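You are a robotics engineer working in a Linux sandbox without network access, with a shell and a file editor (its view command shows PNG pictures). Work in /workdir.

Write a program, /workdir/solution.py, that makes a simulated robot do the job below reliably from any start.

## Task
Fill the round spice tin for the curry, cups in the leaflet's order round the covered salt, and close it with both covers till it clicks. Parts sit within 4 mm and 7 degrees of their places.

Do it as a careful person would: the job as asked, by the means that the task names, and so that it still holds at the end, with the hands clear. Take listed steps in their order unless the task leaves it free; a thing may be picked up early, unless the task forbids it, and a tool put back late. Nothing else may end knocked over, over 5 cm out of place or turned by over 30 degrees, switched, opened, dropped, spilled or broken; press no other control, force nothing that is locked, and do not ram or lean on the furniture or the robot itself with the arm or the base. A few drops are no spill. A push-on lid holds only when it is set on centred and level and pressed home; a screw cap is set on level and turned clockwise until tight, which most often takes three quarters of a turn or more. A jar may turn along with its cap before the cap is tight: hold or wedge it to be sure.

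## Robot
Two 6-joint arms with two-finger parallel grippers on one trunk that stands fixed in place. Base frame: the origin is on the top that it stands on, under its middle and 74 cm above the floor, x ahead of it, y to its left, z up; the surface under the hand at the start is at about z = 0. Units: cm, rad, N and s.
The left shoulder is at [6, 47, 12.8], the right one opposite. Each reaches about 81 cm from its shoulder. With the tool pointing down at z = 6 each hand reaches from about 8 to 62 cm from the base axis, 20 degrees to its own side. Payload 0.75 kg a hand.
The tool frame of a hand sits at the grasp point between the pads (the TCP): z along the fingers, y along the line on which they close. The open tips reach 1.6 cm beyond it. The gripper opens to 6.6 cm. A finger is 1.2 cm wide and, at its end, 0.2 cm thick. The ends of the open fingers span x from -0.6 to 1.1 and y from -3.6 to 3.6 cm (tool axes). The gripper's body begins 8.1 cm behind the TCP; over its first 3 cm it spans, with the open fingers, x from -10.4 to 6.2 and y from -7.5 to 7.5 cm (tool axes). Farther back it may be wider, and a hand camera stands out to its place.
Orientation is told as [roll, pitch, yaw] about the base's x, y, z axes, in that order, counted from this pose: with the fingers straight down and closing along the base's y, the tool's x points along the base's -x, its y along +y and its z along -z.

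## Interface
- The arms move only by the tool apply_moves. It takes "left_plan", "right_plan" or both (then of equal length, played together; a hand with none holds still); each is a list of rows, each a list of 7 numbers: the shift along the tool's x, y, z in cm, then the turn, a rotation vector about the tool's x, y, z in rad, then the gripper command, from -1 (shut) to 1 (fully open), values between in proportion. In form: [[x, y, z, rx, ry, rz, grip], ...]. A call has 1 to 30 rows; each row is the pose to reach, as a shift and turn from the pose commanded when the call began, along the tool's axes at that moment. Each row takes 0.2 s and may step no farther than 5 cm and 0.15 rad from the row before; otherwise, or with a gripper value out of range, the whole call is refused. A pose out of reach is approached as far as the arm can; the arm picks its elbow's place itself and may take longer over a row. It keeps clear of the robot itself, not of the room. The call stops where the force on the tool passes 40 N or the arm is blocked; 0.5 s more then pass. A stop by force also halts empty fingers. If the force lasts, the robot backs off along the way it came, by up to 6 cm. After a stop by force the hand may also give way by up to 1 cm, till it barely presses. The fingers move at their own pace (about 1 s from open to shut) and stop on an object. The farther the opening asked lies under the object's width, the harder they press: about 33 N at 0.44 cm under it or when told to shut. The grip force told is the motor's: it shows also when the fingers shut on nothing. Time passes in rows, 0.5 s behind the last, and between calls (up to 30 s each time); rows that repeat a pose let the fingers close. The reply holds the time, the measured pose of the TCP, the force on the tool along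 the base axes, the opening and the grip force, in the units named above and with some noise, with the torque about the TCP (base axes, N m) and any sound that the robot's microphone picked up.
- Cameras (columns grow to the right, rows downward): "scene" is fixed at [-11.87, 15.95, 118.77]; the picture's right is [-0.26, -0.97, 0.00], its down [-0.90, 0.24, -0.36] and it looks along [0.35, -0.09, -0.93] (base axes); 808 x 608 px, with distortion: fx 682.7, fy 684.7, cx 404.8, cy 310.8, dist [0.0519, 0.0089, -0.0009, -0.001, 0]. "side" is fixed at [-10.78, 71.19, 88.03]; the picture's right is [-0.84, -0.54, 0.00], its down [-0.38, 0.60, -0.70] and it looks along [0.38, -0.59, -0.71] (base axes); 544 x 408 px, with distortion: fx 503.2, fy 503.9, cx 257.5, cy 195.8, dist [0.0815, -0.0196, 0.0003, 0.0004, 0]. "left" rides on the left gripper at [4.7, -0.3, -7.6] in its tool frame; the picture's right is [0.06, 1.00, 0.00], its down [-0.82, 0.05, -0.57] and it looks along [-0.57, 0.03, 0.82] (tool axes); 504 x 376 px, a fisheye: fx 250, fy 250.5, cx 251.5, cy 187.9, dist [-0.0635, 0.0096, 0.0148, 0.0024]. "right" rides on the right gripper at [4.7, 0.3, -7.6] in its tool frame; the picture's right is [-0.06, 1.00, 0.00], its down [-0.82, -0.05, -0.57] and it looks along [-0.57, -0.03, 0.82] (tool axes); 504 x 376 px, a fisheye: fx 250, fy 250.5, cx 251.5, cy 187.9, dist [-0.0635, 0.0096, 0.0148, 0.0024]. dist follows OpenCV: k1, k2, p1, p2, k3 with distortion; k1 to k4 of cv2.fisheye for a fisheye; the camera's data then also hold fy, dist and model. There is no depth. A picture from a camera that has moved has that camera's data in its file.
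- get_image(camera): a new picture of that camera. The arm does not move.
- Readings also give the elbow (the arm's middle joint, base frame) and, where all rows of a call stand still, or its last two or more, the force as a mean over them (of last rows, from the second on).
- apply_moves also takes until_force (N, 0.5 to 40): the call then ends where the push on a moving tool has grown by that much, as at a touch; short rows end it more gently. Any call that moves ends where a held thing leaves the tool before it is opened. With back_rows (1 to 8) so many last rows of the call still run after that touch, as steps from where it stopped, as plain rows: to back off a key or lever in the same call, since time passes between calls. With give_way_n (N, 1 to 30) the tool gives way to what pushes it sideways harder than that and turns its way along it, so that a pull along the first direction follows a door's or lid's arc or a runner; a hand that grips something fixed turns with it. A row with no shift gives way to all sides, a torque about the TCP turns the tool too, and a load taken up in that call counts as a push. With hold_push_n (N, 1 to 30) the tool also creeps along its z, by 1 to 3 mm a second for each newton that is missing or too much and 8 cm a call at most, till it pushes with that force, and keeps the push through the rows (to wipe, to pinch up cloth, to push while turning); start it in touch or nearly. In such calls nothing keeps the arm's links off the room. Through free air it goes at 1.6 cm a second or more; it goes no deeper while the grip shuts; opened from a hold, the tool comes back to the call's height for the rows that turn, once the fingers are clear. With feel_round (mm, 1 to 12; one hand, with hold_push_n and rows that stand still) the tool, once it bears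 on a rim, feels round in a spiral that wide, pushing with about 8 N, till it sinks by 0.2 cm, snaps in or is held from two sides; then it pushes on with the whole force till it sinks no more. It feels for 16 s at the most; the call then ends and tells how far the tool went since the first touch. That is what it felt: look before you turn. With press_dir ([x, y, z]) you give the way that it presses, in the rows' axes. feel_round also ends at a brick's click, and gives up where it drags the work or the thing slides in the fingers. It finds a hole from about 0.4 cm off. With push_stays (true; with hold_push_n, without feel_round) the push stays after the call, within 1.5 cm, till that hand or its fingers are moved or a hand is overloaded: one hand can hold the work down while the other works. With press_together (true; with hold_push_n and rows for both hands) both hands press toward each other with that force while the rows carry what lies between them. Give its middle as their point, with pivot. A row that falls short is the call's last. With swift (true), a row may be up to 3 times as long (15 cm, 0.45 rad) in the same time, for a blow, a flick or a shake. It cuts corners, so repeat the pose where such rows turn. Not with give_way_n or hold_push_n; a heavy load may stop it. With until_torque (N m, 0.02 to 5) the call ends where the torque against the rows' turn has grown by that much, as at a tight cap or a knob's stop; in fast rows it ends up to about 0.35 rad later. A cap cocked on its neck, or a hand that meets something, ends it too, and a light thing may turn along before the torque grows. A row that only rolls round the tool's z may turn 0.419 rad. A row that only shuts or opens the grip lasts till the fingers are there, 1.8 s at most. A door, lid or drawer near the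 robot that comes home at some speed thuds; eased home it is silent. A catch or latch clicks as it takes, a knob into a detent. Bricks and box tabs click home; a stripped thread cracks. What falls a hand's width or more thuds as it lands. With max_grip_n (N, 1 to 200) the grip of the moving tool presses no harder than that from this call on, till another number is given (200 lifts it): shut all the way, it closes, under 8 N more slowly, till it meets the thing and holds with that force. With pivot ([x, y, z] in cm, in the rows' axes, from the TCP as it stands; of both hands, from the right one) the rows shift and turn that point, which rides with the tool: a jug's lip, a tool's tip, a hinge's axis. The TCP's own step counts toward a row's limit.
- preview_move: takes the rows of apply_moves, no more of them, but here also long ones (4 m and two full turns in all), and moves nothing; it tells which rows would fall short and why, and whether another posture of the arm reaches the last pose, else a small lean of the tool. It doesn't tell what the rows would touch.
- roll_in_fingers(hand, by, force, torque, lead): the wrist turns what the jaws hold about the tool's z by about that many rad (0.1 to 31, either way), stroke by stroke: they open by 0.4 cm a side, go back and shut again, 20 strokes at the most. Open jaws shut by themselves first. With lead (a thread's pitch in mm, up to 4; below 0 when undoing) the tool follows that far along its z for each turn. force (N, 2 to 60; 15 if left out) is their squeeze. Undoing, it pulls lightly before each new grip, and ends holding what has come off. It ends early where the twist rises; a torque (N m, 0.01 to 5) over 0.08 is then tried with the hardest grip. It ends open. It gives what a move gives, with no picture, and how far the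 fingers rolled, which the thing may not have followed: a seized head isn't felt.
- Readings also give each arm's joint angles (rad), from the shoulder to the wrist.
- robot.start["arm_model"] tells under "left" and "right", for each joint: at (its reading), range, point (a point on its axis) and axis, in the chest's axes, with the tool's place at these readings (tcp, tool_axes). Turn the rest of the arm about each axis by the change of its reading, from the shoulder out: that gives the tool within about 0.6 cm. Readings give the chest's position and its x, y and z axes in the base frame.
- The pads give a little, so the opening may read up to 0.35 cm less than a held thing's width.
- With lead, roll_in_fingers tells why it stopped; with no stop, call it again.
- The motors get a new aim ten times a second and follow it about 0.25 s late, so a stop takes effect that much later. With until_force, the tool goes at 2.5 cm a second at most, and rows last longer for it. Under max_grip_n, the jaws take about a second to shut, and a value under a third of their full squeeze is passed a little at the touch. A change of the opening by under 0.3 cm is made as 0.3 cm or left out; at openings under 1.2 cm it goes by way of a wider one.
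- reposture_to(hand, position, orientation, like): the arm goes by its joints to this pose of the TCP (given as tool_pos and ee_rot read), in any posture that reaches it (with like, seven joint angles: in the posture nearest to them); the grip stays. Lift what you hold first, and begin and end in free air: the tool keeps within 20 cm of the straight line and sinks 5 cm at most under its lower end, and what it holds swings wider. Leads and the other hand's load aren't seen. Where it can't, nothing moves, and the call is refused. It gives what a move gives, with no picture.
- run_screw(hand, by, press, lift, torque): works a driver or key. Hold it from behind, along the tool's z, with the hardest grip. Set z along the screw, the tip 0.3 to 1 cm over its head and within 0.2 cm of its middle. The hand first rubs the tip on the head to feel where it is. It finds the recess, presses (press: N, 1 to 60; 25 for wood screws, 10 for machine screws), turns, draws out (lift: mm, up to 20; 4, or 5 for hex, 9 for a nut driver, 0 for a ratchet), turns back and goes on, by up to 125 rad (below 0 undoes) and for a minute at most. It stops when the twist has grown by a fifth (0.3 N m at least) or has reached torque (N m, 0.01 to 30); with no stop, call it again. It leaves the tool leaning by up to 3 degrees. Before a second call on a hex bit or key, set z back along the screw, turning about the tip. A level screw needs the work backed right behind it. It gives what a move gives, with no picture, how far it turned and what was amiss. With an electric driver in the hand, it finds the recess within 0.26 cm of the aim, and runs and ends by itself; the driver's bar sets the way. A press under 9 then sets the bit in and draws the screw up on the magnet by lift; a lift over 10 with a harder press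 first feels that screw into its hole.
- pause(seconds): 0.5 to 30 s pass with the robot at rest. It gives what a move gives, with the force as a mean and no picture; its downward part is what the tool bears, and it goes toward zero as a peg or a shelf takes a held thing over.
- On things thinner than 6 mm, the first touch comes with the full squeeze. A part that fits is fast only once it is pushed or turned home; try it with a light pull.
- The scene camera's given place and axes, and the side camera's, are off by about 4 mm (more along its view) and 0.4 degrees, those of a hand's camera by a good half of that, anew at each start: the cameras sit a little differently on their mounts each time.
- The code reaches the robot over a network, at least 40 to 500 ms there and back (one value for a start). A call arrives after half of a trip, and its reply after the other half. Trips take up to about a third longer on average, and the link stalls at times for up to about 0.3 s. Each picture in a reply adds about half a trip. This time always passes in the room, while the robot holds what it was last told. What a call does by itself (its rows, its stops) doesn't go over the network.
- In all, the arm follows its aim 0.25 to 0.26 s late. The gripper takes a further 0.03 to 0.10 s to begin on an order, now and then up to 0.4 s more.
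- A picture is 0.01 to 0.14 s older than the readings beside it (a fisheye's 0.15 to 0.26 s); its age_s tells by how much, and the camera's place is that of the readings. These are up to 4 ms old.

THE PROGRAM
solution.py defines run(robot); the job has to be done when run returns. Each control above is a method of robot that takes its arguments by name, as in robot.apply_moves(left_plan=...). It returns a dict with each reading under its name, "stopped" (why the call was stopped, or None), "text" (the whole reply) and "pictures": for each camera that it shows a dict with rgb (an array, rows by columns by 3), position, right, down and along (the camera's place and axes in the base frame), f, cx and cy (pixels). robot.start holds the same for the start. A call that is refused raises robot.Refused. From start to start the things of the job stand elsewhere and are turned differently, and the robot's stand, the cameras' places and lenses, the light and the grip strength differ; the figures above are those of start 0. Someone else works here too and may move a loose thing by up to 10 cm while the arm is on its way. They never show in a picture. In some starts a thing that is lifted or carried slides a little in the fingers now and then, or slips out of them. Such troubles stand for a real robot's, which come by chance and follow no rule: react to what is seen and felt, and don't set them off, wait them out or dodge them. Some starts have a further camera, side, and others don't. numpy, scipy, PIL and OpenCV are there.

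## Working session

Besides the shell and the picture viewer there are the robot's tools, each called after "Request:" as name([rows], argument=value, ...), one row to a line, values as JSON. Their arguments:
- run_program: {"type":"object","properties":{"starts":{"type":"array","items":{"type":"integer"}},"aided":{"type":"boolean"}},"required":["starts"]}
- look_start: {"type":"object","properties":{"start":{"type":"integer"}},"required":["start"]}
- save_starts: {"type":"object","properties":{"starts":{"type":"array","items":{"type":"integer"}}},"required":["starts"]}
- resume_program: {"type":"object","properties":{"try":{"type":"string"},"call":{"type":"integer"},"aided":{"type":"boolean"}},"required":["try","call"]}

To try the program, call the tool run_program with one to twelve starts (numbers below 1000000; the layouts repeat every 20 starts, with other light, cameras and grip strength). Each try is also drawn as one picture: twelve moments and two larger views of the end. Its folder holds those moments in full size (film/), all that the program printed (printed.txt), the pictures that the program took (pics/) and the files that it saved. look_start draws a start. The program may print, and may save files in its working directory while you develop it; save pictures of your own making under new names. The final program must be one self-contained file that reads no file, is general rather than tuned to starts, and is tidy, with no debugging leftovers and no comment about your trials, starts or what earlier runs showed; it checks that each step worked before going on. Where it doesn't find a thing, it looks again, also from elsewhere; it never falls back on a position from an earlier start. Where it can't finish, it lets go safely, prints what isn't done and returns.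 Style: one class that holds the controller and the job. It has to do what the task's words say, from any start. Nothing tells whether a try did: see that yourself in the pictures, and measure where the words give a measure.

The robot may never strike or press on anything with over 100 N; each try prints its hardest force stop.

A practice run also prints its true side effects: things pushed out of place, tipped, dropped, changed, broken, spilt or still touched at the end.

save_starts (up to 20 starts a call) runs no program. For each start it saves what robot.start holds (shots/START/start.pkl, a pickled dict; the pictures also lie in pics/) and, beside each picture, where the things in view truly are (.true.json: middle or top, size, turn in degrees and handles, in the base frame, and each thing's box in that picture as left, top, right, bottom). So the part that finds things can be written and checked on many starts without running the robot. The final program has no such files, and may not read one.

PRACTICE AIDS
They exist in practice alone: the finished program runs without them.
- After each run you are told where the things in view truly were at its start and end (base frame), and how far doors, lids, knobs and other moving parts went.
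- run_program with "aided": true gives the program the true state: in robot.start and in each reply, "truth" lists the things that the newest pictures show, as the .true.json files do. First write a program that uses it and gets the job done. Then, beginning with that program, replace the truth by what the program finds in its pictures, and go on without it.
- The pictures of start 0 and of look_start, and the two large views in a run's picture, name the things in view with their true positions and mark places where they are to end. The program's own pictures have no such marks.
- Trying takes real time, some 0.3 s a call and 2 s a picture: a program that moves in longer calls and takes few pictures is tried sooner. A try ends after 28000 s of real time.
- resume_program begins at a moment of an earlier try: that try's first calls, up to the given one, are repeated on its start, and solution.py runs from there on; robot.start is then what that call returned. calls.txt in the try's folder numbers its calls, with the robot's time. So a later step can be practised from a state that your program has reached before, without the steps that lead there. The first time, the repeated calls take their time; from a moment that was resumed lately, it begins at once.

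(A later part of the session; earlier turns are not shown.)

```bash
cd /workdir; ls; cat src/1_head.py
```

```text
dev
pics
runs
shots
solution.py
src
start0
tmp
"""Fill the spice tin as its leaflet shows and close it with its covers.

Every part is round, so all measuring is done by fitting known circles to edges in the pictures.
One Kalman filter holds the places of the parts and the errors of the arms and cameras.
Lengths are in cm, angles in rad, and poses are true poses in the base frame unless named "read".
"""
from types import SimpleNamespace as Record

import cv2
import numpy as np
from scipy.ndimage import gaussian_filter1d
from scipy.optimize import least_squares, linear_sum_assignment
from scipy.spatial.transform import Rotation

HANDS = ("left", "right")
UP = np.array([0.0, 0.0, 1.0])
POINTING_DOWN = np.diag([-1.0, 1.0, -1.0])

# The parts. "ring" is the radius and height of the circle that shows best in pictures.
TIN, SALT, SALT_COVER, FLAT_COVER, DOME = "tin", "salt", "salt cover", "flat cover", "domed cover"
CUPS = (SALT, "curry leaf", "chilli powder", "mustard seed", "turmeric", "cumin", "split gram")
CUP = Record(radius=2.8, body=3.4, height=3.4, ring=(2.745, 3.37), edge="ridge", width=5.6)
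SHAPES = {name: CUP for name in CUPS}
SHAPES[TIN] = Record(radius=10.2, body=6.6, height=6.6, ring=(10.1, 6.53), edge="ridge")
SHAPES[SALT_COVER] = Record(radius=2.8, body=0.6, height=1.9, ring=(2.82, 0.55), edge="outline", width=1.3)
SHAPES[FLAT_COVER] = Record(radius=9.8, body=0.4, height=1.7, ring=(9.78, 0.35), edge="outline", width=1.4)
SHAPES[DOME] = Record(radius=10.6, body=2.3, height=4.3, ring=(10.45, 1.1), edge="outline", width=2.6)
SEAT_PITCH, SEAT_RING, TIN_FLOOR = 6.3, (3.05, 1.2), 0.35
LEDGE_RADIUS, LEDGE_TOP = 9.55, 5.4

# The leaflet: a leaning card with a ring of coloured discs, placed by the middle of its lower edge.
LEAFLET = Record(lean=0.548, half_width=21.0, height=26.5, depth=19.5, centre=(7.35, 14.3), pitch=8.18, disc=3.85)

# Colours as log(red, green, blue) relative to the table top.
CUP_COLOURS = {
    SALT: (1.0, 0.6, 0.3), "curry leaf": (-0.6, -0.5, -1.4), "chilli powder": (0.8, -0.9, -1.3),
    "mustard seed": (-0.6, -1.1, -1.3), "turmeric": (1.1, 0.3, -1.6), "cumin": (0.2, -0.6, -1.3),
    "split gram": (0.9, 0.4, -0.2)}
DISC_COLOURS = dict(CUP_COLOURS)
STEEL_HUE = (0.45, -0.02, -0.43)

# The hand, in the tool frame.
TIP = np.array([0.33, -0.07, 1.6])
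FULLY_OPEN = 6.6
JOINTS = [0, 1, 3, 4, 5, 6]
FRICTION_LAG = np.array([0.003, 0.014, 0.008, 0.003, 0.005, 0.003])


class Trouble(Exception):
    """A step did not work."""


def wrap(angle):
    return (angle + np.pi) % (2 * np.pi) - np.pi


def turn(vector):
    """Rotation matrix of a rotation vector."""
    return cv2.Rodrigues(np.array(vector, float))[0]


def turn_vector(matrix):
    return Rotation.from_matrix(matrix).as_rotvec()


def level(angle):
    """Level unit vector with this bearing."""
    return np.array([np.cos(angle), np.sin(angle), 0.0])


def bearing(vector):
    return np.arctan2(vector[1], vector[0])


def tool_axes(heading, lean):
    """Tool axes whose camera faces `heading`, with the fingers leaning that way by `lean`."""
    return turn(heading * UP) @ turn([0, -lean, 0]) @ POINTING_DOWN


def circle(radius, height, count):
    angles = np.linspace(0, 2 * np.pi, count, endpoint=False)
    return np.c_[radius * np.cos(angles), radius * np.sin(angles), np.full(count, height)]


def box(xs, ys, zs):
    return np.stack(np.meshgrid(xs, ys, zs, indexing="ij"), -1).reshape(-1, 3).astype(float)


def finger_points(opening, side):
    """Points on the outer face of one finger, which is a wedge."""
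    rows = []
    for back in (0, 0.4, 0.8, 1.2, 1.6, 2, 2.5, 3, 3.5, 4, 4.5, 5, 5.5, 6.2, 7, 9):
        half, thick = min(0.5 + 0.3 * back, 2.8), min(0.2 + 0.43 * back, 2.7)
        rows.append(TIP + box(np.linspace(-half, half, 5), [side * (opening / 2 + thick)], [-back]))
    return np.vstack(rows)


def hand_points(opening):
    """Points on the fingers, the gripper's body, its two camera housings and the wrist."""
    return np.vstack([
        finger_points(opening, -1), finger_points(opening, 1),
        box([-3.4, 0, 3.4], np.linspace(-7.7, 7.7, 9), [-7.7, -13]),
        box([4.3, 6.3], [-1.2, 0, 1.2], [-6.6, -9]),
        box([-6, -7.7, -9.4], [-2.4, 0, 2.4], [-8.1]), box([-11], [-2.4, 0, 2.4], [-10.5, -13]),
        box([-4, 4], [-4, 4], [-20])])


def to_pixels(view, local):
    """Pixels of points that are given in the camera's own axes."""
    k = view.dist
    if view.fisheye:
        off = np.hypot(local[..., 0], local[..., 1]) + 1e-9
        angle = np.arctan2(off, local[..., 2])
        a2 = np.minimum(angle, 1.3) ** 2
        flat = local[..., :2] * (angle * (1 + a2 * (k[0] + a2 * (k[1] + a2 * (k[2] + a2 * k[3])))) / off)[..., None]
    else:
        flat = local[..., :2] / np.maximum(local[..., 2:], 1.0)
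        x, y = flat[..., 0], flat[..., 1]
        r2 = x * x + y * y
        gain = 1 + r2 * (k[0] + r2 * (k[1] + r2 * k[4]))
        flat = np.stack([x * gain + 2 * k[2] * x * y + k[3] * (r2 + 2 * x * x),
                         y * gain + k[2] * (r2 + 2 * y * y) + 2 * k[3] * x * y], -1)
    return np.clip(flat * view.focal + view.centre, -4000, 4000)


def project(view, points):
    return to_pixels(view, (points - view.place) @ view.axes)


def sample(image, pixels, smooth=cv2.INTER_LINEAR):
    """Values of an image at an array of pixels; zero outside it."""
    grid = pixels.reshape(-1, pixels.shape[-2], 2).astype(np.float32)
    return cv2.remap(image, grid, None, smooth).reshape(pixels.shape[:-1] + image.shape[2:])


def outward_normals(pixels, inside, closed=True):
    along = np.roll(pixels, -1, 0) - np.roll(pixels, 1, 0) if closed else np.gradient(pixels, axis=0)
    normals = np.c_[along[:, 1], -along[:, 0]]
    normals /= np.linalg.norm(normals, axis=1, keepdims=True) + 1e-9
    return normals if np.sum((pixels - inside) * normals) > 0 else -normals


def find_edges(view, pixels, normals, reach, kind, on_table=False):
    """Search along the normals for an edge. Returns the edge pixels and which of them are real.

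    A "ridge" is a thin bright rim, an "outline" is brighter inside, a "finger" is dark inside.
    With on_table, the table has to show outside the edge and not inside it.
    """
    step = 0.25 if reach < 6 else 0.5
    margin = int(5 / step)
    offsets = np.arange(-int(reach / step) - margin, int(reach / step) + margin + 1) * step
    lines = pixels[:, None] + normals[:, None] * offsets[:, None]
    sideways = np.c_[-normals[:, 1], normals[:, 0]][:, None]

    def profile(image):
        return sum(sample(image, lines + sideways * k, cv2.INTER_CUBIC) for k in (-1, 0, 1)) / 3

    def shifted(values, by):
        return np.roll(values, -int(by / step), 1)

    values = profile({"ridge": view.white, "outline": view.red, "finger": view.bright}[kind])
    if kind == "ridge":
        strength = -gaussian_filter1d(values, 1 / step, order=2, truncate=5) / step ** 2 / 0.02
    else:
        strength = gaussian_filter1d(values, 0.7 / step, order=1) / step / (0.06 if kind == "finger" else -0.025)
    strength /= gaussian_filter1d(values, 1.5 / step) + 20
    peaks = (strength >= np.roll(strength, 1, 1)) & (strength > np.roll(strength, -1, 1))
    if kind == "finger":
        peaks &= shifted(values, -3) < 0.62 * view.table.max()
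    else:
        peaks &= sample(view.clear, lines, cv2.INTER_NEAREST) > 0
    if on_table:
        blue = profile(view.blue)
        peaks &= (shifted(blue, 3) > 0.4) & (shifted(blue, -2) < 0.4)
    score = np.where(peaks, np.minimum(strength, 4) * (1 - 0.3 * (offsets / reach) ** 2), 0)[:, margin:-margin]
    best, rows = score.argmax(1) + margin, np.arange(len(pixels))
    before, peak, after = (strength[rows, best + k] for k in (-1, 0, 1))
    fine = np.clip(0.5 * (before - after) / (before - 2 * peak + after - 1e-9), -1, 1)
    return pixels + normals * (offsets[best] + step * fine)[:, None], score.max(1) > 0.8


def colour_distance(colours, reference):
    """Distance between log colours in which the hue counts for more than the brightness."""
    difference = colours - np.asarray(reference, np.float32)
    mean = difference.mean(-1, keepdims=True)
    return np.sqrt(((difference - mean) ** 2).sum(-1) + 0.35 * mean[..., 0] ** 2)
```

```bash
cd /workdir; cat src/2_model.py
```

```text
class SpiceTinJob:
    """The controller and the job."""

    def __init__(self, robot):
        self.robot = robot
        self.reading = robot.start
        self.fixed_cameras = [name for name in robot.start["pictures"] if name not in HANDS]
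        self.state, self.covariance = np.zeros(0), np.zeros((0, 0))
        self.arms = {hand: self.make_arm(hand) for hand in HANDS}
        self.camera_slots = {name: self.add_state([0.5] * 3 + [0.006] * 3) for name in self.fixed_cameras}
        self.things = {name: Record(name=name, shape=shape, slot=self.add_state([1.0, 1.0]), z=0.0, where=None)
                       for name, shape in SHAPES.items()}
        self.leaflet = None
        self.seat_angle = None
        self.seats = {}

    # ---- Arms and their errors

    def add_state(self, spreads):
        """Add unknowns to the filter and return their indices."""
        first = len(self.state)
        self.state = np.r_[self.state, np.zeros(len(spreads))]
        self.covariance = np.pad(self.covariance, (0, len(spreads)))
        slot = np.arange(first, len(self.state))
        self.covariance[slot, slot] = np.square(spreads)
        return slot

    def make_arm(self, hand):
        start = self.robot.start
        model, chest, picture = start["arm_model"][hand], np.array(start["chest position"]), start["pictures"][hand]
        place, axes = self.read_pose(hand)
        points = np.array(model["point"])[JOINTS] + chest
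        arm = Record(
            hand=hand, zero=np.array(model["at"])[JOINTS], limits=np.array(model["range"])[JOINTS], points=points,
            directions=np.array(model["axis"])[JOINTS], shoulder=points[1], tcp=np.array(model["tcp"]) + chest,
            tool=Rotation.from_matrix(np.array(model["tool_axes"]).T).as_matrix(),
            lens=axes.T @ (picture["position"] - place), lens_axes=axes.T @ self.picture_axes(picture),
            lens_error=np.zeros(3), command=(place, axes), grip=1.0, bias=np.zeros(6), play=np.zeros(6),
            last_seen=None, held=None,
            joint_slot=self.add_state(np.radians([1.3, 1.1, 1.1, 3.0, 2.2, 1.2])),
            base_slot=self.add_state([0.25] * 3), lens_slot=self.add_state([0.08] * 3 + [0.003] * 3),
            local_slot=self.add_state([0.1] * 3 + [0.004] * 3))
        # The joints' errors largely cancel at the fingertips.
        block = np.ix_(arm.joint_slot, arm.joint_slot)
        moves = self.forward(arm, arm.zero)[2][:3]
        self.covariance[block] = np.linalg.inv(np.linalg.inv(self.covariance[block]) + moves.T @ moves / 0.7 ** 2)
        return arm

    def read_pose(self, hand):
        axes = Rotation.from_euler("xyz", self.reading[hand + "_ee_rot"]).as_matrix() @ POINTING_DOWN
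        return np.array(self.reading[hand + "_tool_pos"]), axes

    def read_joints(self, arm):
        return np.array(self.reading[arm.hand + "_joint angles"])[JOINTS]

    def opening(self, arm):
        return self.reading[arm.hand + "_opening"]

    @staticmethod
    def forward(arm, joints):
        """Place, axes and Jacobian of the tool, and the points of the joints."""
        axes, shift, points, directions = np.eye(3), np.zeros(3), [], []
        for point, direction, angle in zip(arm.points, arm.directions, joints - arm.zero):
            points.append(axes @ point + shift)
            directions.append(axes @ direction)
            axes = axes @ turn(direction * angle)
            shift = points[-1] - axes @ point
        place, points, directions = axes @ arm.tcp + shift, np.array(points), np.array(directions)
        return place, axes @ arm.tool, np.vstack([np.cross(directions, place - points).T, directions.T]), points

    def inverse(self, arm, place, axes, joints):
        """Joint angles near `joints` that give this pose, or None."""
        weights = np.array([1, 1, 1, 20, 20, 20])
        for _ in range(40):
            at, at_axes, jacobian, _ = self.forward(arm, joints)
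            error = np.r_[place - at, turn_vector(axes @ at_axes.T)] * weights
            if np.abs(error).max() < 2e-3:
                return joints
            jacobian = jacobian * weights[:, None]
            step = np.linalg.solve(jacobian.T @ jacobian + 0.01 * np.eye(6), jacobian.T @ error)
            joints = joints + step * min(1, 0.3 / np.abs(step).max())
        return None

    def corrected(self, arm, place, axes, joints, state):
        """The true pose that belongs to a read one."""
        read = self.forward(arm, joints)
        true = self.forward(arm, joints + state[arm.joint_slot])
        local = state[arm.local_slot]
        return (place + true[0] - read[0] + state[arm.base_slot] + local[:3],
                turn(local[3:]) @ true[1] @ read[1].T @ axes)

    def tool_pose(self, arm):
        return self.corrected(arm, *self.read_pose(arm.hand), self.read_joints(arm), self.state)

    def joints_for(self, arm, place, axes, near):
        """Joint readings at which the tool truly has this pose, or None."""
        error, local = self.state[arm.joint_slot], self.state[arm.local_slot]
        joints = self.inverse(arm, place - self.state[arm.base_slot] - local[:3], turn(-local[3:]) @ axes,
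                              near + error)
        return None if joints is None else joints - error

    # ---- Pictures

    @staticmethod
    def picture_axes(picture):
        return Rotation.from_matrix(np.array([picture["right"], picture["down"], picture["along"]]).T).as_matrix()

    def take(self, camera):
        return self.make_view(camera, self.robot.get_image(camera=camera)["pictures"][camera])

    def make_view(self, camera, picture):
        """A picture with its camera, and with the features that the finders use."""
        rgb = picture["rgb"].astype(np.float32)
        soft = cv2.GaussianBlur(rgb, (0, 0), 0.7)
        blue = (soft[..., 2] - soft[..., 0]) / (soft[..., 2] + soft[..., 0] + 20)
        table = np.median(soft[blue >= min(0.14, np.percentile(blue, 98))], axis=0)
        view = Record(
            camera=camera, arm=self.arms.get(camera), fisheye=picture["model"] == "fisheye", dist=picture["dist"],
            focal=np.array([picture["f"], picture["fy"]]), centre=np.array([picture["cx"], picture["cy"]]),
            read=(np.array(picture["position"]), self.picture_axes(picture)), table=table,
            red=rgb[..., 0].copy(), white=rgb.min(2), bright=rgb.max(2), colour=np.log((soft + 8) / (table + 8)),
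            blue=np.clip(blue / max((table[2] - table[0]) / (table[2] + table[0] + 20), 0.1), 0, 1))
        if view.arm:
            view.joints = self.read_joints(view.arm)
            self.loosen(view.arm, view.joints)
        view.place, view.axes = self.camera_pose(view, self.state)
        self.mask_robot(view)
        return view

    def loosen(self, arm, joints):
        """Forget an arm's local error as far as it has moved since its last picture."""
        if arm.last_seen is not None:
            keep = 0.97 * np.exp(-np.linalg.norm(joints - arm.last_seen))
            slot = arm.local_slot
            self.state[slot] *= keep
            self.covariance[slot] *= keep
            self.covariance[:, slot] *= keep
            self.covariance[slot, slot] += (1 - keep ** 2) * np.square([0.1] * 3 + [0.004] * 3)
        arm.last_seen = joints

    def camera_pose(self, view, state):
        place, axes = view.read
        arm = view.arm
        if arm is None:
            error = state[self.camera_slots[view.camera]]
            return place + error[:3], turn(error[3:]) @ axes
        axes = axes @ arm.lens_axes.T
        place, axes = self.corrected(arm, place - axes @ arm.lens, axes, view.joints, state)
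        error = state[arm.lens_slot]
        return place + axes @ (arm.lens + arm.lens_error + error[:3]), axes @ turn(error[3:]) @ arm.lens_axes

    def camera_jacobian(self, view, state):
        """How the camera shifts and turns with each unknown."""
        arm = view.arm
        slots = np.r_[arm.joint_slot, arm.base_slot, arm.lens_slot, arm.local_slot] if arm \
            else self.camera_slots[view.camera]
        place, axes = self.camera_pose(view, state)
        jacobian = np.zeros((6, len(state)))
        for index in slots:
            nudged = state.copy()
            nudged[index] += 1e-4
            moved, turned = self.camera_pose(view, nudged)
            jacobian[:, index] = np.r_[moved - place, turn_vector(turned @ axes.T)] / 1e-4
        return jacobian

    def tool_to_camera(self, arm, points):
        """Points of the tool frame in the axes of that hand's camera."""
        return (points - arm.lens - arm.lens_error) @ arm.lens_axes

    @staticmethod
    def mask(view, pixels):
        hull = cv2.convexHull(np.round(pixels).astype(np.int32))
        cv2.fillConvexPoly(view.clear, hull, 0)
        cv2.polylines(view.clear, [hull], True, 0, 5)

    def mask_robot(self, view):
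        """Mark the pixels that are inside the picture and not covered by the robot."""
        height, width = view.red.shape
        view.clear = np.pad(np.ones((height - 10, width - 10), np.uint8), 5)
        if view.arm:
            rows, columns = np.indices((height, width))
            view.clear[np.hypot(columns - view.centre[0], rows - view.centre[1]) > 1.02 * view.focal[0]] = 0
            for side in (-1, 1):
                outer = finger_points(self.opening(view.arm), side)
                inner = np.c_[outer[:, 0], np.full(len(outer), TIP[1] + side * self.opening(view.arm) / 2), outer[:, 2]]
                self.mask(view, to_pixels(view, self.tool_to_camera(view.arm, np.vstack([outer, inner]))))
            return
        cube = box([-1, 1], [-1, 1], [-1, 1])
        for arm in self.arms.values():
            place, axes = self.tool_pose(arm)
            joints = self.forward(arm, self.read_joints(arm))[3]
            self.mask(view, project(view, place + hand_points(self.opening(arm)) @ axes.T))
            for first, second in ((1, 2), (2, 4)):
                self.mask(view, project(view, np.vstack([joints[first] + 3 * cube, joints[second] + 3 * cube])))

    def calibrate_lens(self, view):
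        """Find where a hand's camera sits on its mount, from the outline of the open fingers."""
        arm, half = view.arm, self.opening(view.arm) / 2
        back, across = np.linspace(0.3, 3.6, 12), np.linspace(0.05, 0.6, 8)
        lines = []
        for side in (-1, 1):
            inside = np.array([0.3, side * half, 0.6])
            lines += [(np.c_[-0.143 - 0.304 * back, TIP[1] + side * (half + 0.07 * back), TIP[2] - back], inside),
                      (box(across, [TIP[1] + side * half], [TIP[2]]), inside),
                      (np.c_[0.8 + 0.2 * back, TIP[1] + side * (half + 0.377 + 0.43 * back), TIP[2] - back], inside)]
        points = np.vstack([line for line, _ in lines])

        def pixels_of(tool_points, error):
            return to_pixels(view, (tool_points - arm.lens - error) @ arm.lens_axes)

        def misses(error):
            return np.r_[((pixels_of(points, error) - edges) * normals).sum(1) * found, 1.2 * error]

        error = np.zeros(3)
        for reach in (18, 12, 6, 3, 2):
            normals = np.vstack([outward_normals(pixels_of(line, error), pixels_of(inside, error), closed=False)
                                 for line, inside in lines])
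            edges, found = find_edges(view, pixels_of(points, error), normals, reach, "finger")
            error = least_squares(misses, error, loss="cauchy", f_scale=max(0.4, reach / 4)).x
        if np.mean(found & (np.abs(misses(error)[:-3]) < 1)) < 0.75:
            return False
        arm.lens_error = error
        view.place, view.axes = self.camera_pose(view, self.state)
        self.mask_robot(view)
        return True

    # ---- Measuring the parts

    def place_of(self, thing, state=None):
        """The middle of a part's underside."""
        return np.r_[(self.state if state is None else state)[thing.slot], thing.z]

    def put_in_map(self, thing, place, where, spread):
        self.state[thing.slot], thing.z, thing.where = place[:2], place[2], where
        self.covariance[thing.slot] = 0
        self.covariance[:, thing.slot] = 0
        self.covariance[thing.slot, thing.slot] = spread ** 2

    def standing(self):
        return [thing for thing in self.things.values() if thing.where in ("table", "tin")]

    def in_sight(self, view, points, owner=None):
        """Which points show in the picture, hidden neither by the robot nor by another part."""
        seen = sample(view.clear, project(view, points), cv2.INTER_NEAREST) > 0
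        for other in self.standing():
            top, radius = other.z + other.shape.body, other.shape.radius
            if other is owner or top < points[:, 2].max() + 0.1:
                continue
            start = points[:, :2] - self.state[other.slot]
            ray = (view.place - points)[:, :2] * ((top - points[:, 2]) / (view.place[2] - points[:, 2]))[:, None]
            share = np.clip(-(start * ray).sum(1) / ((ray * ray).sum(1) + 1e-9), 0, 1)
            crosses = np.linalg.norm(start + ray * share[:, None], axis=1) < radius + 0.1
            if other.name == TIN:
                crosses &= np.maximum(np.linalg.norm(start, axis=1), np.linalg.norm(start + ray, axis=1)) > radius - 0.5
            seen &= ~crosses
        return seen

    def fit_map(self, view, things):
        """Fit the filter's unknowns to the rings of these parts in one picture.

        Returns the state, its covariance and, for each part in view, the share of its ring that fits.
        """
        size = len(self.state)
        prior = np.zeros((size + len(things),) * 2)
        prior[:size, :size] = np.linalg.inv(self.covariance)
        prior[size:, size:] = np.eye(len(things)) / 0.3 ** 2
        change, covariance, reaches, shares = np.zeros(len(prior)), self.covariance, {}, {}
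        camera = self.camera_jacobian(view, self.state)
        for _ in range(7):
            state = self.state + change[:size]
            view.place, view.axes = self.camera_pose(view, state)
            rows, misses, weights, scales = [], [], [], []
            for index, thing in enumerate(things):
                count = 120 if thing.shape.radius > 5 else 48
                points = self.place_of(thing, state) + circle(*thing.shape.ring, count)
                pixels, seen = project(view, points), self.in_sight(view, points, thing)
                shares.pop(thing.name, None)
                if seen.sum() < count / 5 or np.ptp(pixels, axis=0).min() < 16:
                    continue
                normals = outward_normals(pixels, pixels.mean(0))[seen]
                points, pixels = points[seen], pixels[seen]
                slope = np.stack([((project(view, points + 0.01 * axis) - pixels) * normals).sum(1) / 0.01
                                  for axis in np.eye(3)], 1)
                row = np.zeros((len(points), len(prior)))
                row[:, :size] = -np.c_[slope, np.cross(points - view.place, slope)] @ camera
                row[:, thing.slot] = slope[:, :2]
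                spread = np.sqrt(((row[:, :size] @ covariance) * row[:, :size]).sum(1).max())
                reach = min(max(3 * spread + 1.5, 0.55 * reaches.get(thing.name, 0), 2), 26)
                if reach > 0.8 * np.ptp(pixels, axis=0).max():
                    continue
                reaches[thing.name] = reach
                edges, found = find_edges(view, pixels, normals, reach, thing.shape.edge, thing.where == "table")
                row[:, size + index] = 1
                miss = ((edges - pixels) * normals).sum(1) - change[size + index]
                shares[thing.name] = np.mean(found & (np.abs(miss) < 1.0))
                noise = 0.4 + 0.02 * np.linalg.norm(slope, axis=1).mean()
                rows.append(row[found])
                misses.append(miss[found] + row[found] @ change)
                weights.append(np.full(found.sum(), 16 / count / noise ** 2))
                scales.append(np.full(found.sum(), max(0.6, reach / 4)))
            if not rows:
                break
            rows, misses, weights, scales = (np.concatenate(part) for part in (rows, misses, weights, scales))
            for attempt in range(5):
                trust = weights / (1 + ((misses - rows @ change) / scales / (1 if attempt else 3)) ** 2)
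                information = prior + rows.T @ (rows * trust[:, None])
                change = np.linalg.solve(information, rows.T @ (misses * trust))
            covariance = np.linalg.inv(information)[:size, :size]
        return self.state + change[:size], (covariance + covariance.T) / 2, shares

    def measure(self, view):
        """Update the filter from a picture. Returns the names seen in their places and those missed there."""
        things, missed = self.standing(), set()
        for thing in things:
            self.covariance[thing.slot, thing.slot] += 0.01 ** 2
        while True:
            state, covariance, shares = self.fit_map(view, things)
            poor = {name for name, share in shares.items() if share < 0.45}
            if not poor:
                break
            worst = min(shares.values())
            missed |= {name for name in poor if shares[name] < worst + 0.15}
            things = [thing for thing in things if thing.name not in missed]
        self.state, self.covariance = state, covariance
        view.place, view.axes = self.camera_pose(view, state)
        return set(shares), missed

    def find_discs(self, view, shape):
        """Places on the table where a round thing of this shape shows against the blue top."""
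        cell = 0.2 if shape.radius < 5 else 0.4
        xs, ys = np.arange(-22, 84, cell), np.arange(-84, 84, cell)
        pixels = project(view, box(xs, ys, [shape.ring[1]])).reshape(len(xs), len(ys), 2)
        clear = sample(view.clear, pixels, cv2.INTER_NEAREST).astype(np.float32)
        table = np.clip(sample(view.blue, pixels) * 2.5 - 0.5, 0, 1) * clear
        span = int((shape.radius + 2) / cell)
        distance = cell * np.hypot(*np.mgrid[-span:span + 1, -span:span + 1]) - shape.radius
        gap = 0.25 if shape.radius < 5 else 0.5

        def table_share(low, high):
            kernel = ((distance > low) & (distance < high)).astype(np.float32)
            kernel /= kernel.sum()
            shown = cv2.filter2D(clear, -1, kernel)
            return cv2.filter2D(table, -1, kernel) / np.maximum(shown, 0.01), shown

        (outside, shown), (edge, _) = table_share(gap, 3 * gap), table_share(-3 * gap, -gap / 2)
        inside, shown_inside = table_share(-shape.radius, -gap)
        score = (outside - edge - inside) * (np.minimum(shown, shown_inside) > 0.6)
        peaks = np.argwhere((score > 0.6) & (score == cv2.dilate(score, np.ones((span, span), np.uint8))))
        return [(float(score[i, j]), np.array([xs[i], ys[j], 0.0])) for i, j in peaks]

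    @staticmethod
    def colours_on(view, centre, radii):
        """Colours that show on some level circles round a point."""
        pixels = project(view, centre + np.vstack([circle(radius, 0, 24) for radius in radii]))
        return sample(view.colour, pixels)[sample(view.clear, pixels, cv2.INTER_NEAREST) > 0]

    def identify(self, view, place, name):
        """Whether the round thing at this place has the colours of that part."""
        shape = SHAPES[name]
        body = self.colours_on(view, place + 0.85 * shape.body * UP, np.array([0.45, 0.55, 0.65]) * shape.radius)
        if len(body) < 30:
            return False
        body = np.median(body, axis=0)
        steel = colour_distance(body - body.mean(), np.array(STEEL_HUE)) < 0.2 and body.mean() > -0.45
        if name == TIN:
            return steel
        if shape is CUP:
            middle = self.colours_on(view, place + 2.8 * UP, [0.3, 0.6, 0.9, 1.2]).mean(1)
            nearest = min(CUP_COLOURS, key=lambda spice: colour_distance(body, CUP_COLOURS[spice]))
            knob = len(middle) > 20 and body.mean() > -0.3 and np.percentile(middle, 8) < body.mean() - 0.75
            return nearest == name and colour_distance(body, CUP_COLOURS[name]) < 0.55 and not knob
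        knob = self.colours_on(view, place + (shape.height - 0.4) * UP, [0.1 * shape.width, 0.25 * shape.width])
        if len(knob) < 24:
            return False
        knob = np.median(knob, axis=0) - body
        return steel and (knob[0] - knob[2] > 0.45 if name == FLAT_COVER else knob.mean() < -0.5)

    def discover(self, view, names):
        """Look for these parts anywhere on the table in one picture, and map those that are found."""
        discs, found = {}, []
        for name in sorted(names, key=lambda name: name == TIN):
            thing, shape = self.things[name], SHAPES[name]
            if shape.ring not in discs:
                discs[shape.ring] = sorted(self.find_discs(view, shape), key=lambda disc: -disc[0])
            for _, place in discs[shape.ring]:
                free = all(np.linalg.norm(place - self.place_of(other)) > max(shape.radius, other.shape.radius)
                           for other in self.standing() if other.where == "table" and other.name not in names
                           or other.name in found)
                if free and self.identify(view, place, name):
                    self.put_in_map(thing, place, "table", 0.8)
                    found.append(name)
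                    break
        if found:
            seen, _ = self.measure(view)
            for name in set(found) - seen:
                self.things[name].where = None
            found = [name for name in found if name in seen]
        return found

    def read_leaflet(self, view):
        """Find the leaflet and read the spices clockwise from its top. Returns whether that worked."""
        names = list(DISC_COLOURS)
        distances = np.stack([colour_distance(view.colour, DISC_COLOURS[name]) for name in names], -1)
        likeness = np.exp(-(distances / 0.4) ** 2) * view.clear[..., None]
        slope = np.array([np.sin(LEAFLET.lean), 0, np.cos(LEAFLET.lean)])
        face = np.array([slope, [0, -1, 0], [0, 0, 0]])
        discs = np.vstack([np.zeros(3), circle(LEAFLET.pitch, 0, 6)]) + [LEAFLET.centre[1], -LEAFLET.centre[0], 0]
        spots = (discs[:, None] + circle(0.85 * LEAFLET.disc, 0, 8)) @ face

        def match(poses):
            cos, sin = np.cos(poses[:, 2, None, None]), np.sin(poses[:, 2, None, None])
            points = np.stack(np.broadcast_arrays(poses[:, 0, None, None] + cos * spots[..., 0] - sin * spots[..., 1],
                                                  poses[:, 1, None, None] + sin * spots[..., 0] + cos * spots[..., 1],
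                                                  spots[..., 2]), -1)
            pixels = project(view, points).reshape(len(poses), -1, 2)
            return np.stack([sample(likeness[..., k].copy(), pixels).reshape(len(poses), 7, -1).mean(2)
                             for k in range(len(names))], -1)

        def best_of(poses):
            return poses[match(poses).max(1).sum(1).argmax()]

        pose = best_of(np.array([best_of(box(np.arange(35, 85, 1.5), np.arange(-40, 40, 1.5), [yaw]))
                                 for yaw in np.arange(-0.6, 0.61, 0.15)]))
        for step in (0.6, 0.25):
            pose = best_of(pose + step * box(range(-3, 4), range(-3, 4), 0.08 * np.arange(-3, 4)))
        table = match(pose[None])[0]
        slots, spices = linear_sum_assignment(-table)
        if names[spices[0]] != SALT or table[slots, spices].min() < 0.3:
            return False
        self.leaflet = Record(place=np.r_[pose[:2], 0], yaw=pose[2], order=[names[k] for k in spices[1:]])
        return True

    def seat_pattern(self, view):
        """How well the rims of the six outer seats show for each turn of the tin over 60 degrees."""
        angles = np.radians(np.arange(0, 360, 0.5))
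        rim = circle(*SEAT_RING, 48)
        around = np.stack([np.cos(angles), np.sin(angles), np.zeros(len(angles))], -1)
        points = (self.place_of(self.things[TIN]) + SEAT_PITCH * around[:, None] + rim).reshape(-1, 3)
        seen = self.in_sight(view, points).reshape(len(angles), -1)
        shade = np.log(view.white + 20)
        ridges = np.clip(cv2.GaussianBlur(shade, (0, 0), 0.9) - cv2.GaussianBlur(shade, (0, 0), 3), -0.06, 0.06)
        values = sample(ridges, project(view, points).reshape(len(angles), -1, 2)) * seen
        return values.reshape(6, 120, -1).sum((0, 2)) / (seen.reshape(6, 120, -1).sum((0, 2)) + 20)
```

```bash
cd /workdir; ls dev tmp | head -100; cat dev/col.py; cat dev/ctl.py; cat dev/plt.py; cat tmp/mo.py; cat shots/0/pics/000_scene.true.json | head -50
```

```text
dev:
an1.py
an2.py
an3.py
an4.py
an5.py
cal1.py
cal2.py
col.py
ctl.py
exp2.py
exp3.py
fing.py
kin.py
leaf.py
mk.sh
plt.py
sweep.py
vis.py

tmp:
a.png
b.png
cal1.pkl
m0.png
m1.png
m2.png
m3.png
m4.png
mo.py
mont.py
import pickle,json,sys
exec(open('src/1_head.py').read()+open('src/2_model.py').read())
np.set_printoptions(precision=2,suppress=True,linewidth=170)
NM={'round spice tin':TIN,'flat inner cover':FLAT_COVER}
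nm=lambda n:NM.get(n,n.replace(' cup',''))
from collections import defaultdict
A=defaultdict(list)
for s in range(20):
    st=pickle.load(open(f'shots/{s}/start.pkl','rb')); job=SpiceTinJob(Record(start=st))
    for cn in('scene','side','left','right'):
        v=job.make_view(cn,st['pictures'][cn]); T={nm(t['name']):t for t in json.load(open(f'shots/{s}/pics/000_{cn}.true.json'))['things']}
        cache={}
        for n,t in T.items():
            if n=='leaflet':
                if v.arm: continue
                a=np.radians(t['yaw']+90); c=np.r_[t['centre'][:2],0]-9.9*level(a); sl=np.array([np.sin(.548),0,np.cos(.548)]); face=np.array([sl,[0,-1,0],[0,0,0]])
                discs=np.vstack([np.zeros(3),circle(8.18,0,6)])+[14.3,-7.35,0]; P=((discs[:,None]+circle(3.0,0,24))@face)@turn(a*UP).T+c
                for k,nn in enumerate(CUPS):
                    px=project(v,P[k])
                    if sample(v.clear,px,cv2.INTER_NEAREST).mean()>.9: A['L '+nn].append(np.median(sample(v.colour,px),0))
                continue
            sh=SHAPES[n]
            if sh.ring not in cache: cache[sh.ring]=job.find_discs(v,sh)
            d=[(sc,p) for sc,p in cache[sh.ring] if np.linalg.norm(p[:2]-t['centre'][:2])<3]
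            if not d: continue
            p=d[0][1]; body=np.median(job.colours_on(v,p+.85*sh.body*UP,np.array([.45,.55,.65])*sh.radius),0)
            A[n].append(np.r_[body,d[0][0]])
            if 'cover' in n: A['K '+n].append(np.median(job.colours_on(v,p+(sh.height-.4)*UP,[.1*sh.width,.25*sh.width]),0)-body)
            if n in(SALT,SALT_COVER,'split gram'): A['M '+n].append([np.percentile(job.colours_on(v,p+2.8*UP,[.3,.6,.9,1.2]).mean(1),8)-body.mean()]*3)
for n in sorted(A):
    a=np.array(A[n]); a=a[~np.isnan(a).any(1)]; m=np.median(a,0); c=a[:,:3]; hue=c-c.mean(1,keepdims=True)
    print(f'{n:16s}{len(a):3d}',m,'hue',np.median(hue,0),'dist max',np.sort(colour_distance(c,m[:3]))[-2:],'bright',c.mean(1).min().round(2),c.mean(1).max().round(2))
import numpy as np, pickle, time
from kin import *
class C:
    def __init__(s,robot):
        s.r=robot; s.last=robot.start; s.log=[]; s.mlog=[]
        s.cmd={h:s.meas(h) for h in('left','right')}
        s.grip={'left':1,'right':1}
    def meas(s,h): return np.array(s.last[h+'_tool_pos']),rpy(s.last[h+'_ee_rot'])
    def move(s,h,p,R,grip=None,step=3.0,hold=2,via=None,tag='',quiet=False,**kw):
        p=np.array(p,float)
        if grip is not None: s.grip[h]=grip
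        p0,Ra=s.cmd[h]
        d=Ra.T@(p-p0); w=logm(Ra.T@R)
        n=int(max(1,np.ceil(np.linalg.norm(d)/step),np.ceil(np.linalg.norm(w)/0.14)))
        if n+hold>30:
            s.move(h,(p+p0)/2,Ra@expm(w/2),step=step,hold=0,quiet=True,**kw); return s.move(h,p,R,step=step,hold=hold,tag=tag,quiet=quiet,**kw)
        rows=[[*(d*k/n),*(w*k/n),s.grip[h]] for k in range(1,n+1)]
        rows+= [rows[-1]]*hold
        return s.rows(h,rows,tag,quiet,**kw)
    def rows(s,h,rows,tag='',quiet=False,**kw):
        p0,Ra=s.cmd[h]
        p=p0+Ra@np.array(rows[-1][:3]); R=Ra@expm(rows[-1][3:6])
        s.last=s.r.apply_moves(**{h+'_plan':[[float(x) for x in r] for r in rows]},**kw)
        s.cmd[h]=(p,R)
        extra=[l for l in s.last['text'].split('\n') if not l.startswith(('left_','right_','chest','time_s','left joints','right joints'))]
        if extra: print('EXTRA',extra)
        if 'commanded pose is now' in s.last['text'] or 'short' in s.last['text']: s.cmd[h]=s.meas(h)
        s.mlog.append((tag,h,p,R,{k:v for k,v in s.last.items() if k!='pictures'}))
        if not quiet: print('move',tag,h,p.round(2),'->',s.last[h+'_tool_pos'],s.last[h+'_ee_rot'],s.last[h+'_contact_force'],s.last[h+'_opening'],s.last[h+'_grasp_force'],'t',s.last['time_s'])
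        return s.last
    def pic(s,cam,tag):
        r=s.r.get_image(camera=cam)
        s.log.append((tag,cam,r,{k:v for k,v in s.last.items() if k!='pictures'}))
        return r
    def save(s): pickle.dump((s.r.start,s.log,s.mlog),open('log.pkl','wb'))
import cv2,numpy as np
COL=[(200,60,0),(0,0,220),(0,150,0),(0,140,220),(160,0,160),(0,0,0)]
def panel(series,w=300,h=200,title='',xl=None,yl=None,line=False):
    im=np.full((h,w,3),255,np.uint8)
    X=np.concatenate([np.ravel(s[0]) for s in series]);Y=np.concatenate([np.ravel(s[1]) for s in series])
    xl=xl or (np.nanmin(X),np.nanmax(X)+1e-9); yl=yl or (np.nanmin(Y),np.nanmax(Y)+1e-9)
    fx=lambda x:int(5+(x-xl[0])/(xl[1]-xl[0])*(w-10)); fy=lambda y:int(h-5-(y-yl[0])/(yl[1]-yl[0])*(h-20))
    cv2.line(im,(fx(0),0),(fx(0),h),(200,200,200)); cv2.line(im,(0,fy(0)),(w,fy(0)),(200,200,200))
    for k,s in enumerate(series):
        pts=[(fx(x),fy(y)) for x,y in zip(s[0],s[1]) if np.isfinite(x+y)]
        for p in pts: cv2.circle(im,p,2 if not line else 1,COL[k%6],-1)
        if line: cv2.polylines(im,[np.array(pts)],False,COL[k%6])
    cv2.putText(im,f'{title} x[{xl[0]:.3g},{xl[1]:.3g}] y[{yl[0]:.3g},{yl[1]:.3g}]',(2,11),0,0.36,(0,0,0))
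    cv2.rectangle(im,(0,0),(w-1,h-1),(0,0,0))
    return im
def grid(ims,cols,out):
    ims=list(ims)
    while len(ims)%cols: ims.append(np.zeros_like(ims[0]))
    cv2.imwrite(out,np.vstack([np.hstack(ims[k:k+cols]) for k in range(0,len(ims),cols)]))
import cv2, numpy as np, sys
out=sys.argv[1]; cols=int(sys.argv[2]); sc=float(sys.argv[3]); fs=sys.argv[4:]
ims=[cv2.imread(f) for f in fs]
h,w=ims[0].shape[:2]
ims=[cv2.resize(i,(int(w*sc),int(h*sc)),interpolation=cv2.INTER_CUBIC if sc>1 else cv2.INTER_AREA) for i in ims]
for i,f in zip(ims,fs): cv2.putText(i,f.split('/')[-1][:-4],(3,14),0,0.5,(0,255,255),1)
while len(ims)%cols: ims.append(np.zeros_like(ims[0]))
cv2.imwrite(out,np.vstack([np.hstack(ims[k:k+cols]) for k in range(0,len(ims),cols)]))
{"time_s": 0.0, "things": [{"name": "round spice tin", "centre": [42.2, -5.5, 3.3], "size": [20.4, 20.4, 6.6], "yaw": -98.0, "tilt": 0, "foot_top_z": [0.0, 6.6], "box": [388, 186, 499, 299]}, {"name": "salt cup", "centre": [29.4, -45.0, 1.7], "size": [5.6, 5.6, 3.4], "yaw": -91.0, "tilt": 0, "foot_top_z": [0.0, 3.4], "box": [645, 240, 676, 273]}, {"name": "turmeric cup", "centre": [43.7, 16.4, 1.7], "size": [5.6, 5.6, 3.4], "yaw": 50.0, "tilt": 0, "foot_top_z": [0.0, 3.4], "box": [315, 250, 342, 283]}, {"name": "mustard seed cup", "centre": [44.1, -24.8, 1.7], "size": [5.6, 5.6, 3.4], "yaw": 138.0, "tilt": 0, "foot_top_z": [0.0, 3.4], "box": [521, 208, 550, 231]}, {"name": "chilli powder cup", "centre": [53.6, 11.6, 1.7], "size": [5.6, 5.6, 3.4], "yaw": -23.0, "tilt": 0, "foot_top_z": [0.0, 3.4], "box": [327, 198, 354, 224]}, {"name": "curry leaf cup", "centre": [22.9, 4.4, 1.7], "size": [5.6, 5.6, 3.4], "yaw": 158.0, "tilt": 0, "foot_top_z": [0.0, 3.4], "box": [402, 335, 435, 370]}, {"name": "split gram cup", "centre": [13.7, 4.6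, 1.7], "size": [5.6, 5.6, 3.4], "yaw": -75.0, "tilt": 0, "foot_top_z": [0.0, 3.4], "box": [415, 384, 449, 420]}, {"name": "cumin cup", "centre": [26.9, 35.9, 1.7], "size": [5.6, 5.6, 3.4], "yaw": 81.0, "tilt": 0, "foot_top_z": [0.0, 3.4], "box": [222, 358, 258, 393]}, {"name": "flat inner cover", "centre": [54.1, 37.2, 0.9], "size": [19.6, 19.6, 1.7], "yaw": 85.0, "tilt": 0, "foot_top_z": [0.0, 1.7], "box": [158, 201, 248, 294]}, {"name": "salt cover", "centre": [20.5, -25.7, 1.0], "size": [5.6, 5.6, 1.9], "yaw": 158.0, "tilt": 0, "foot_top_z": [0.0, 1.9], "box": [565, 312, 596, 341]}, {"name": "domed cover", "centre": [48.0, -43.3, 2.1], "size": [21.2, 21.2, 4.2], "yaw": -165.0, "tilt": 0, "foot_top_z": [0.0, 4.3], "box": [565, 131, 671, 227]}, {"name": "leaflet", "centre": [73.7, 2.5, 13.3], "size": [42.0, 19.3, 26.5], "yaw": -91.0, "tilt": 0, "foot_top_z": [0.0, 26.5], "box": [224, -3, 472, 182]}]}
```

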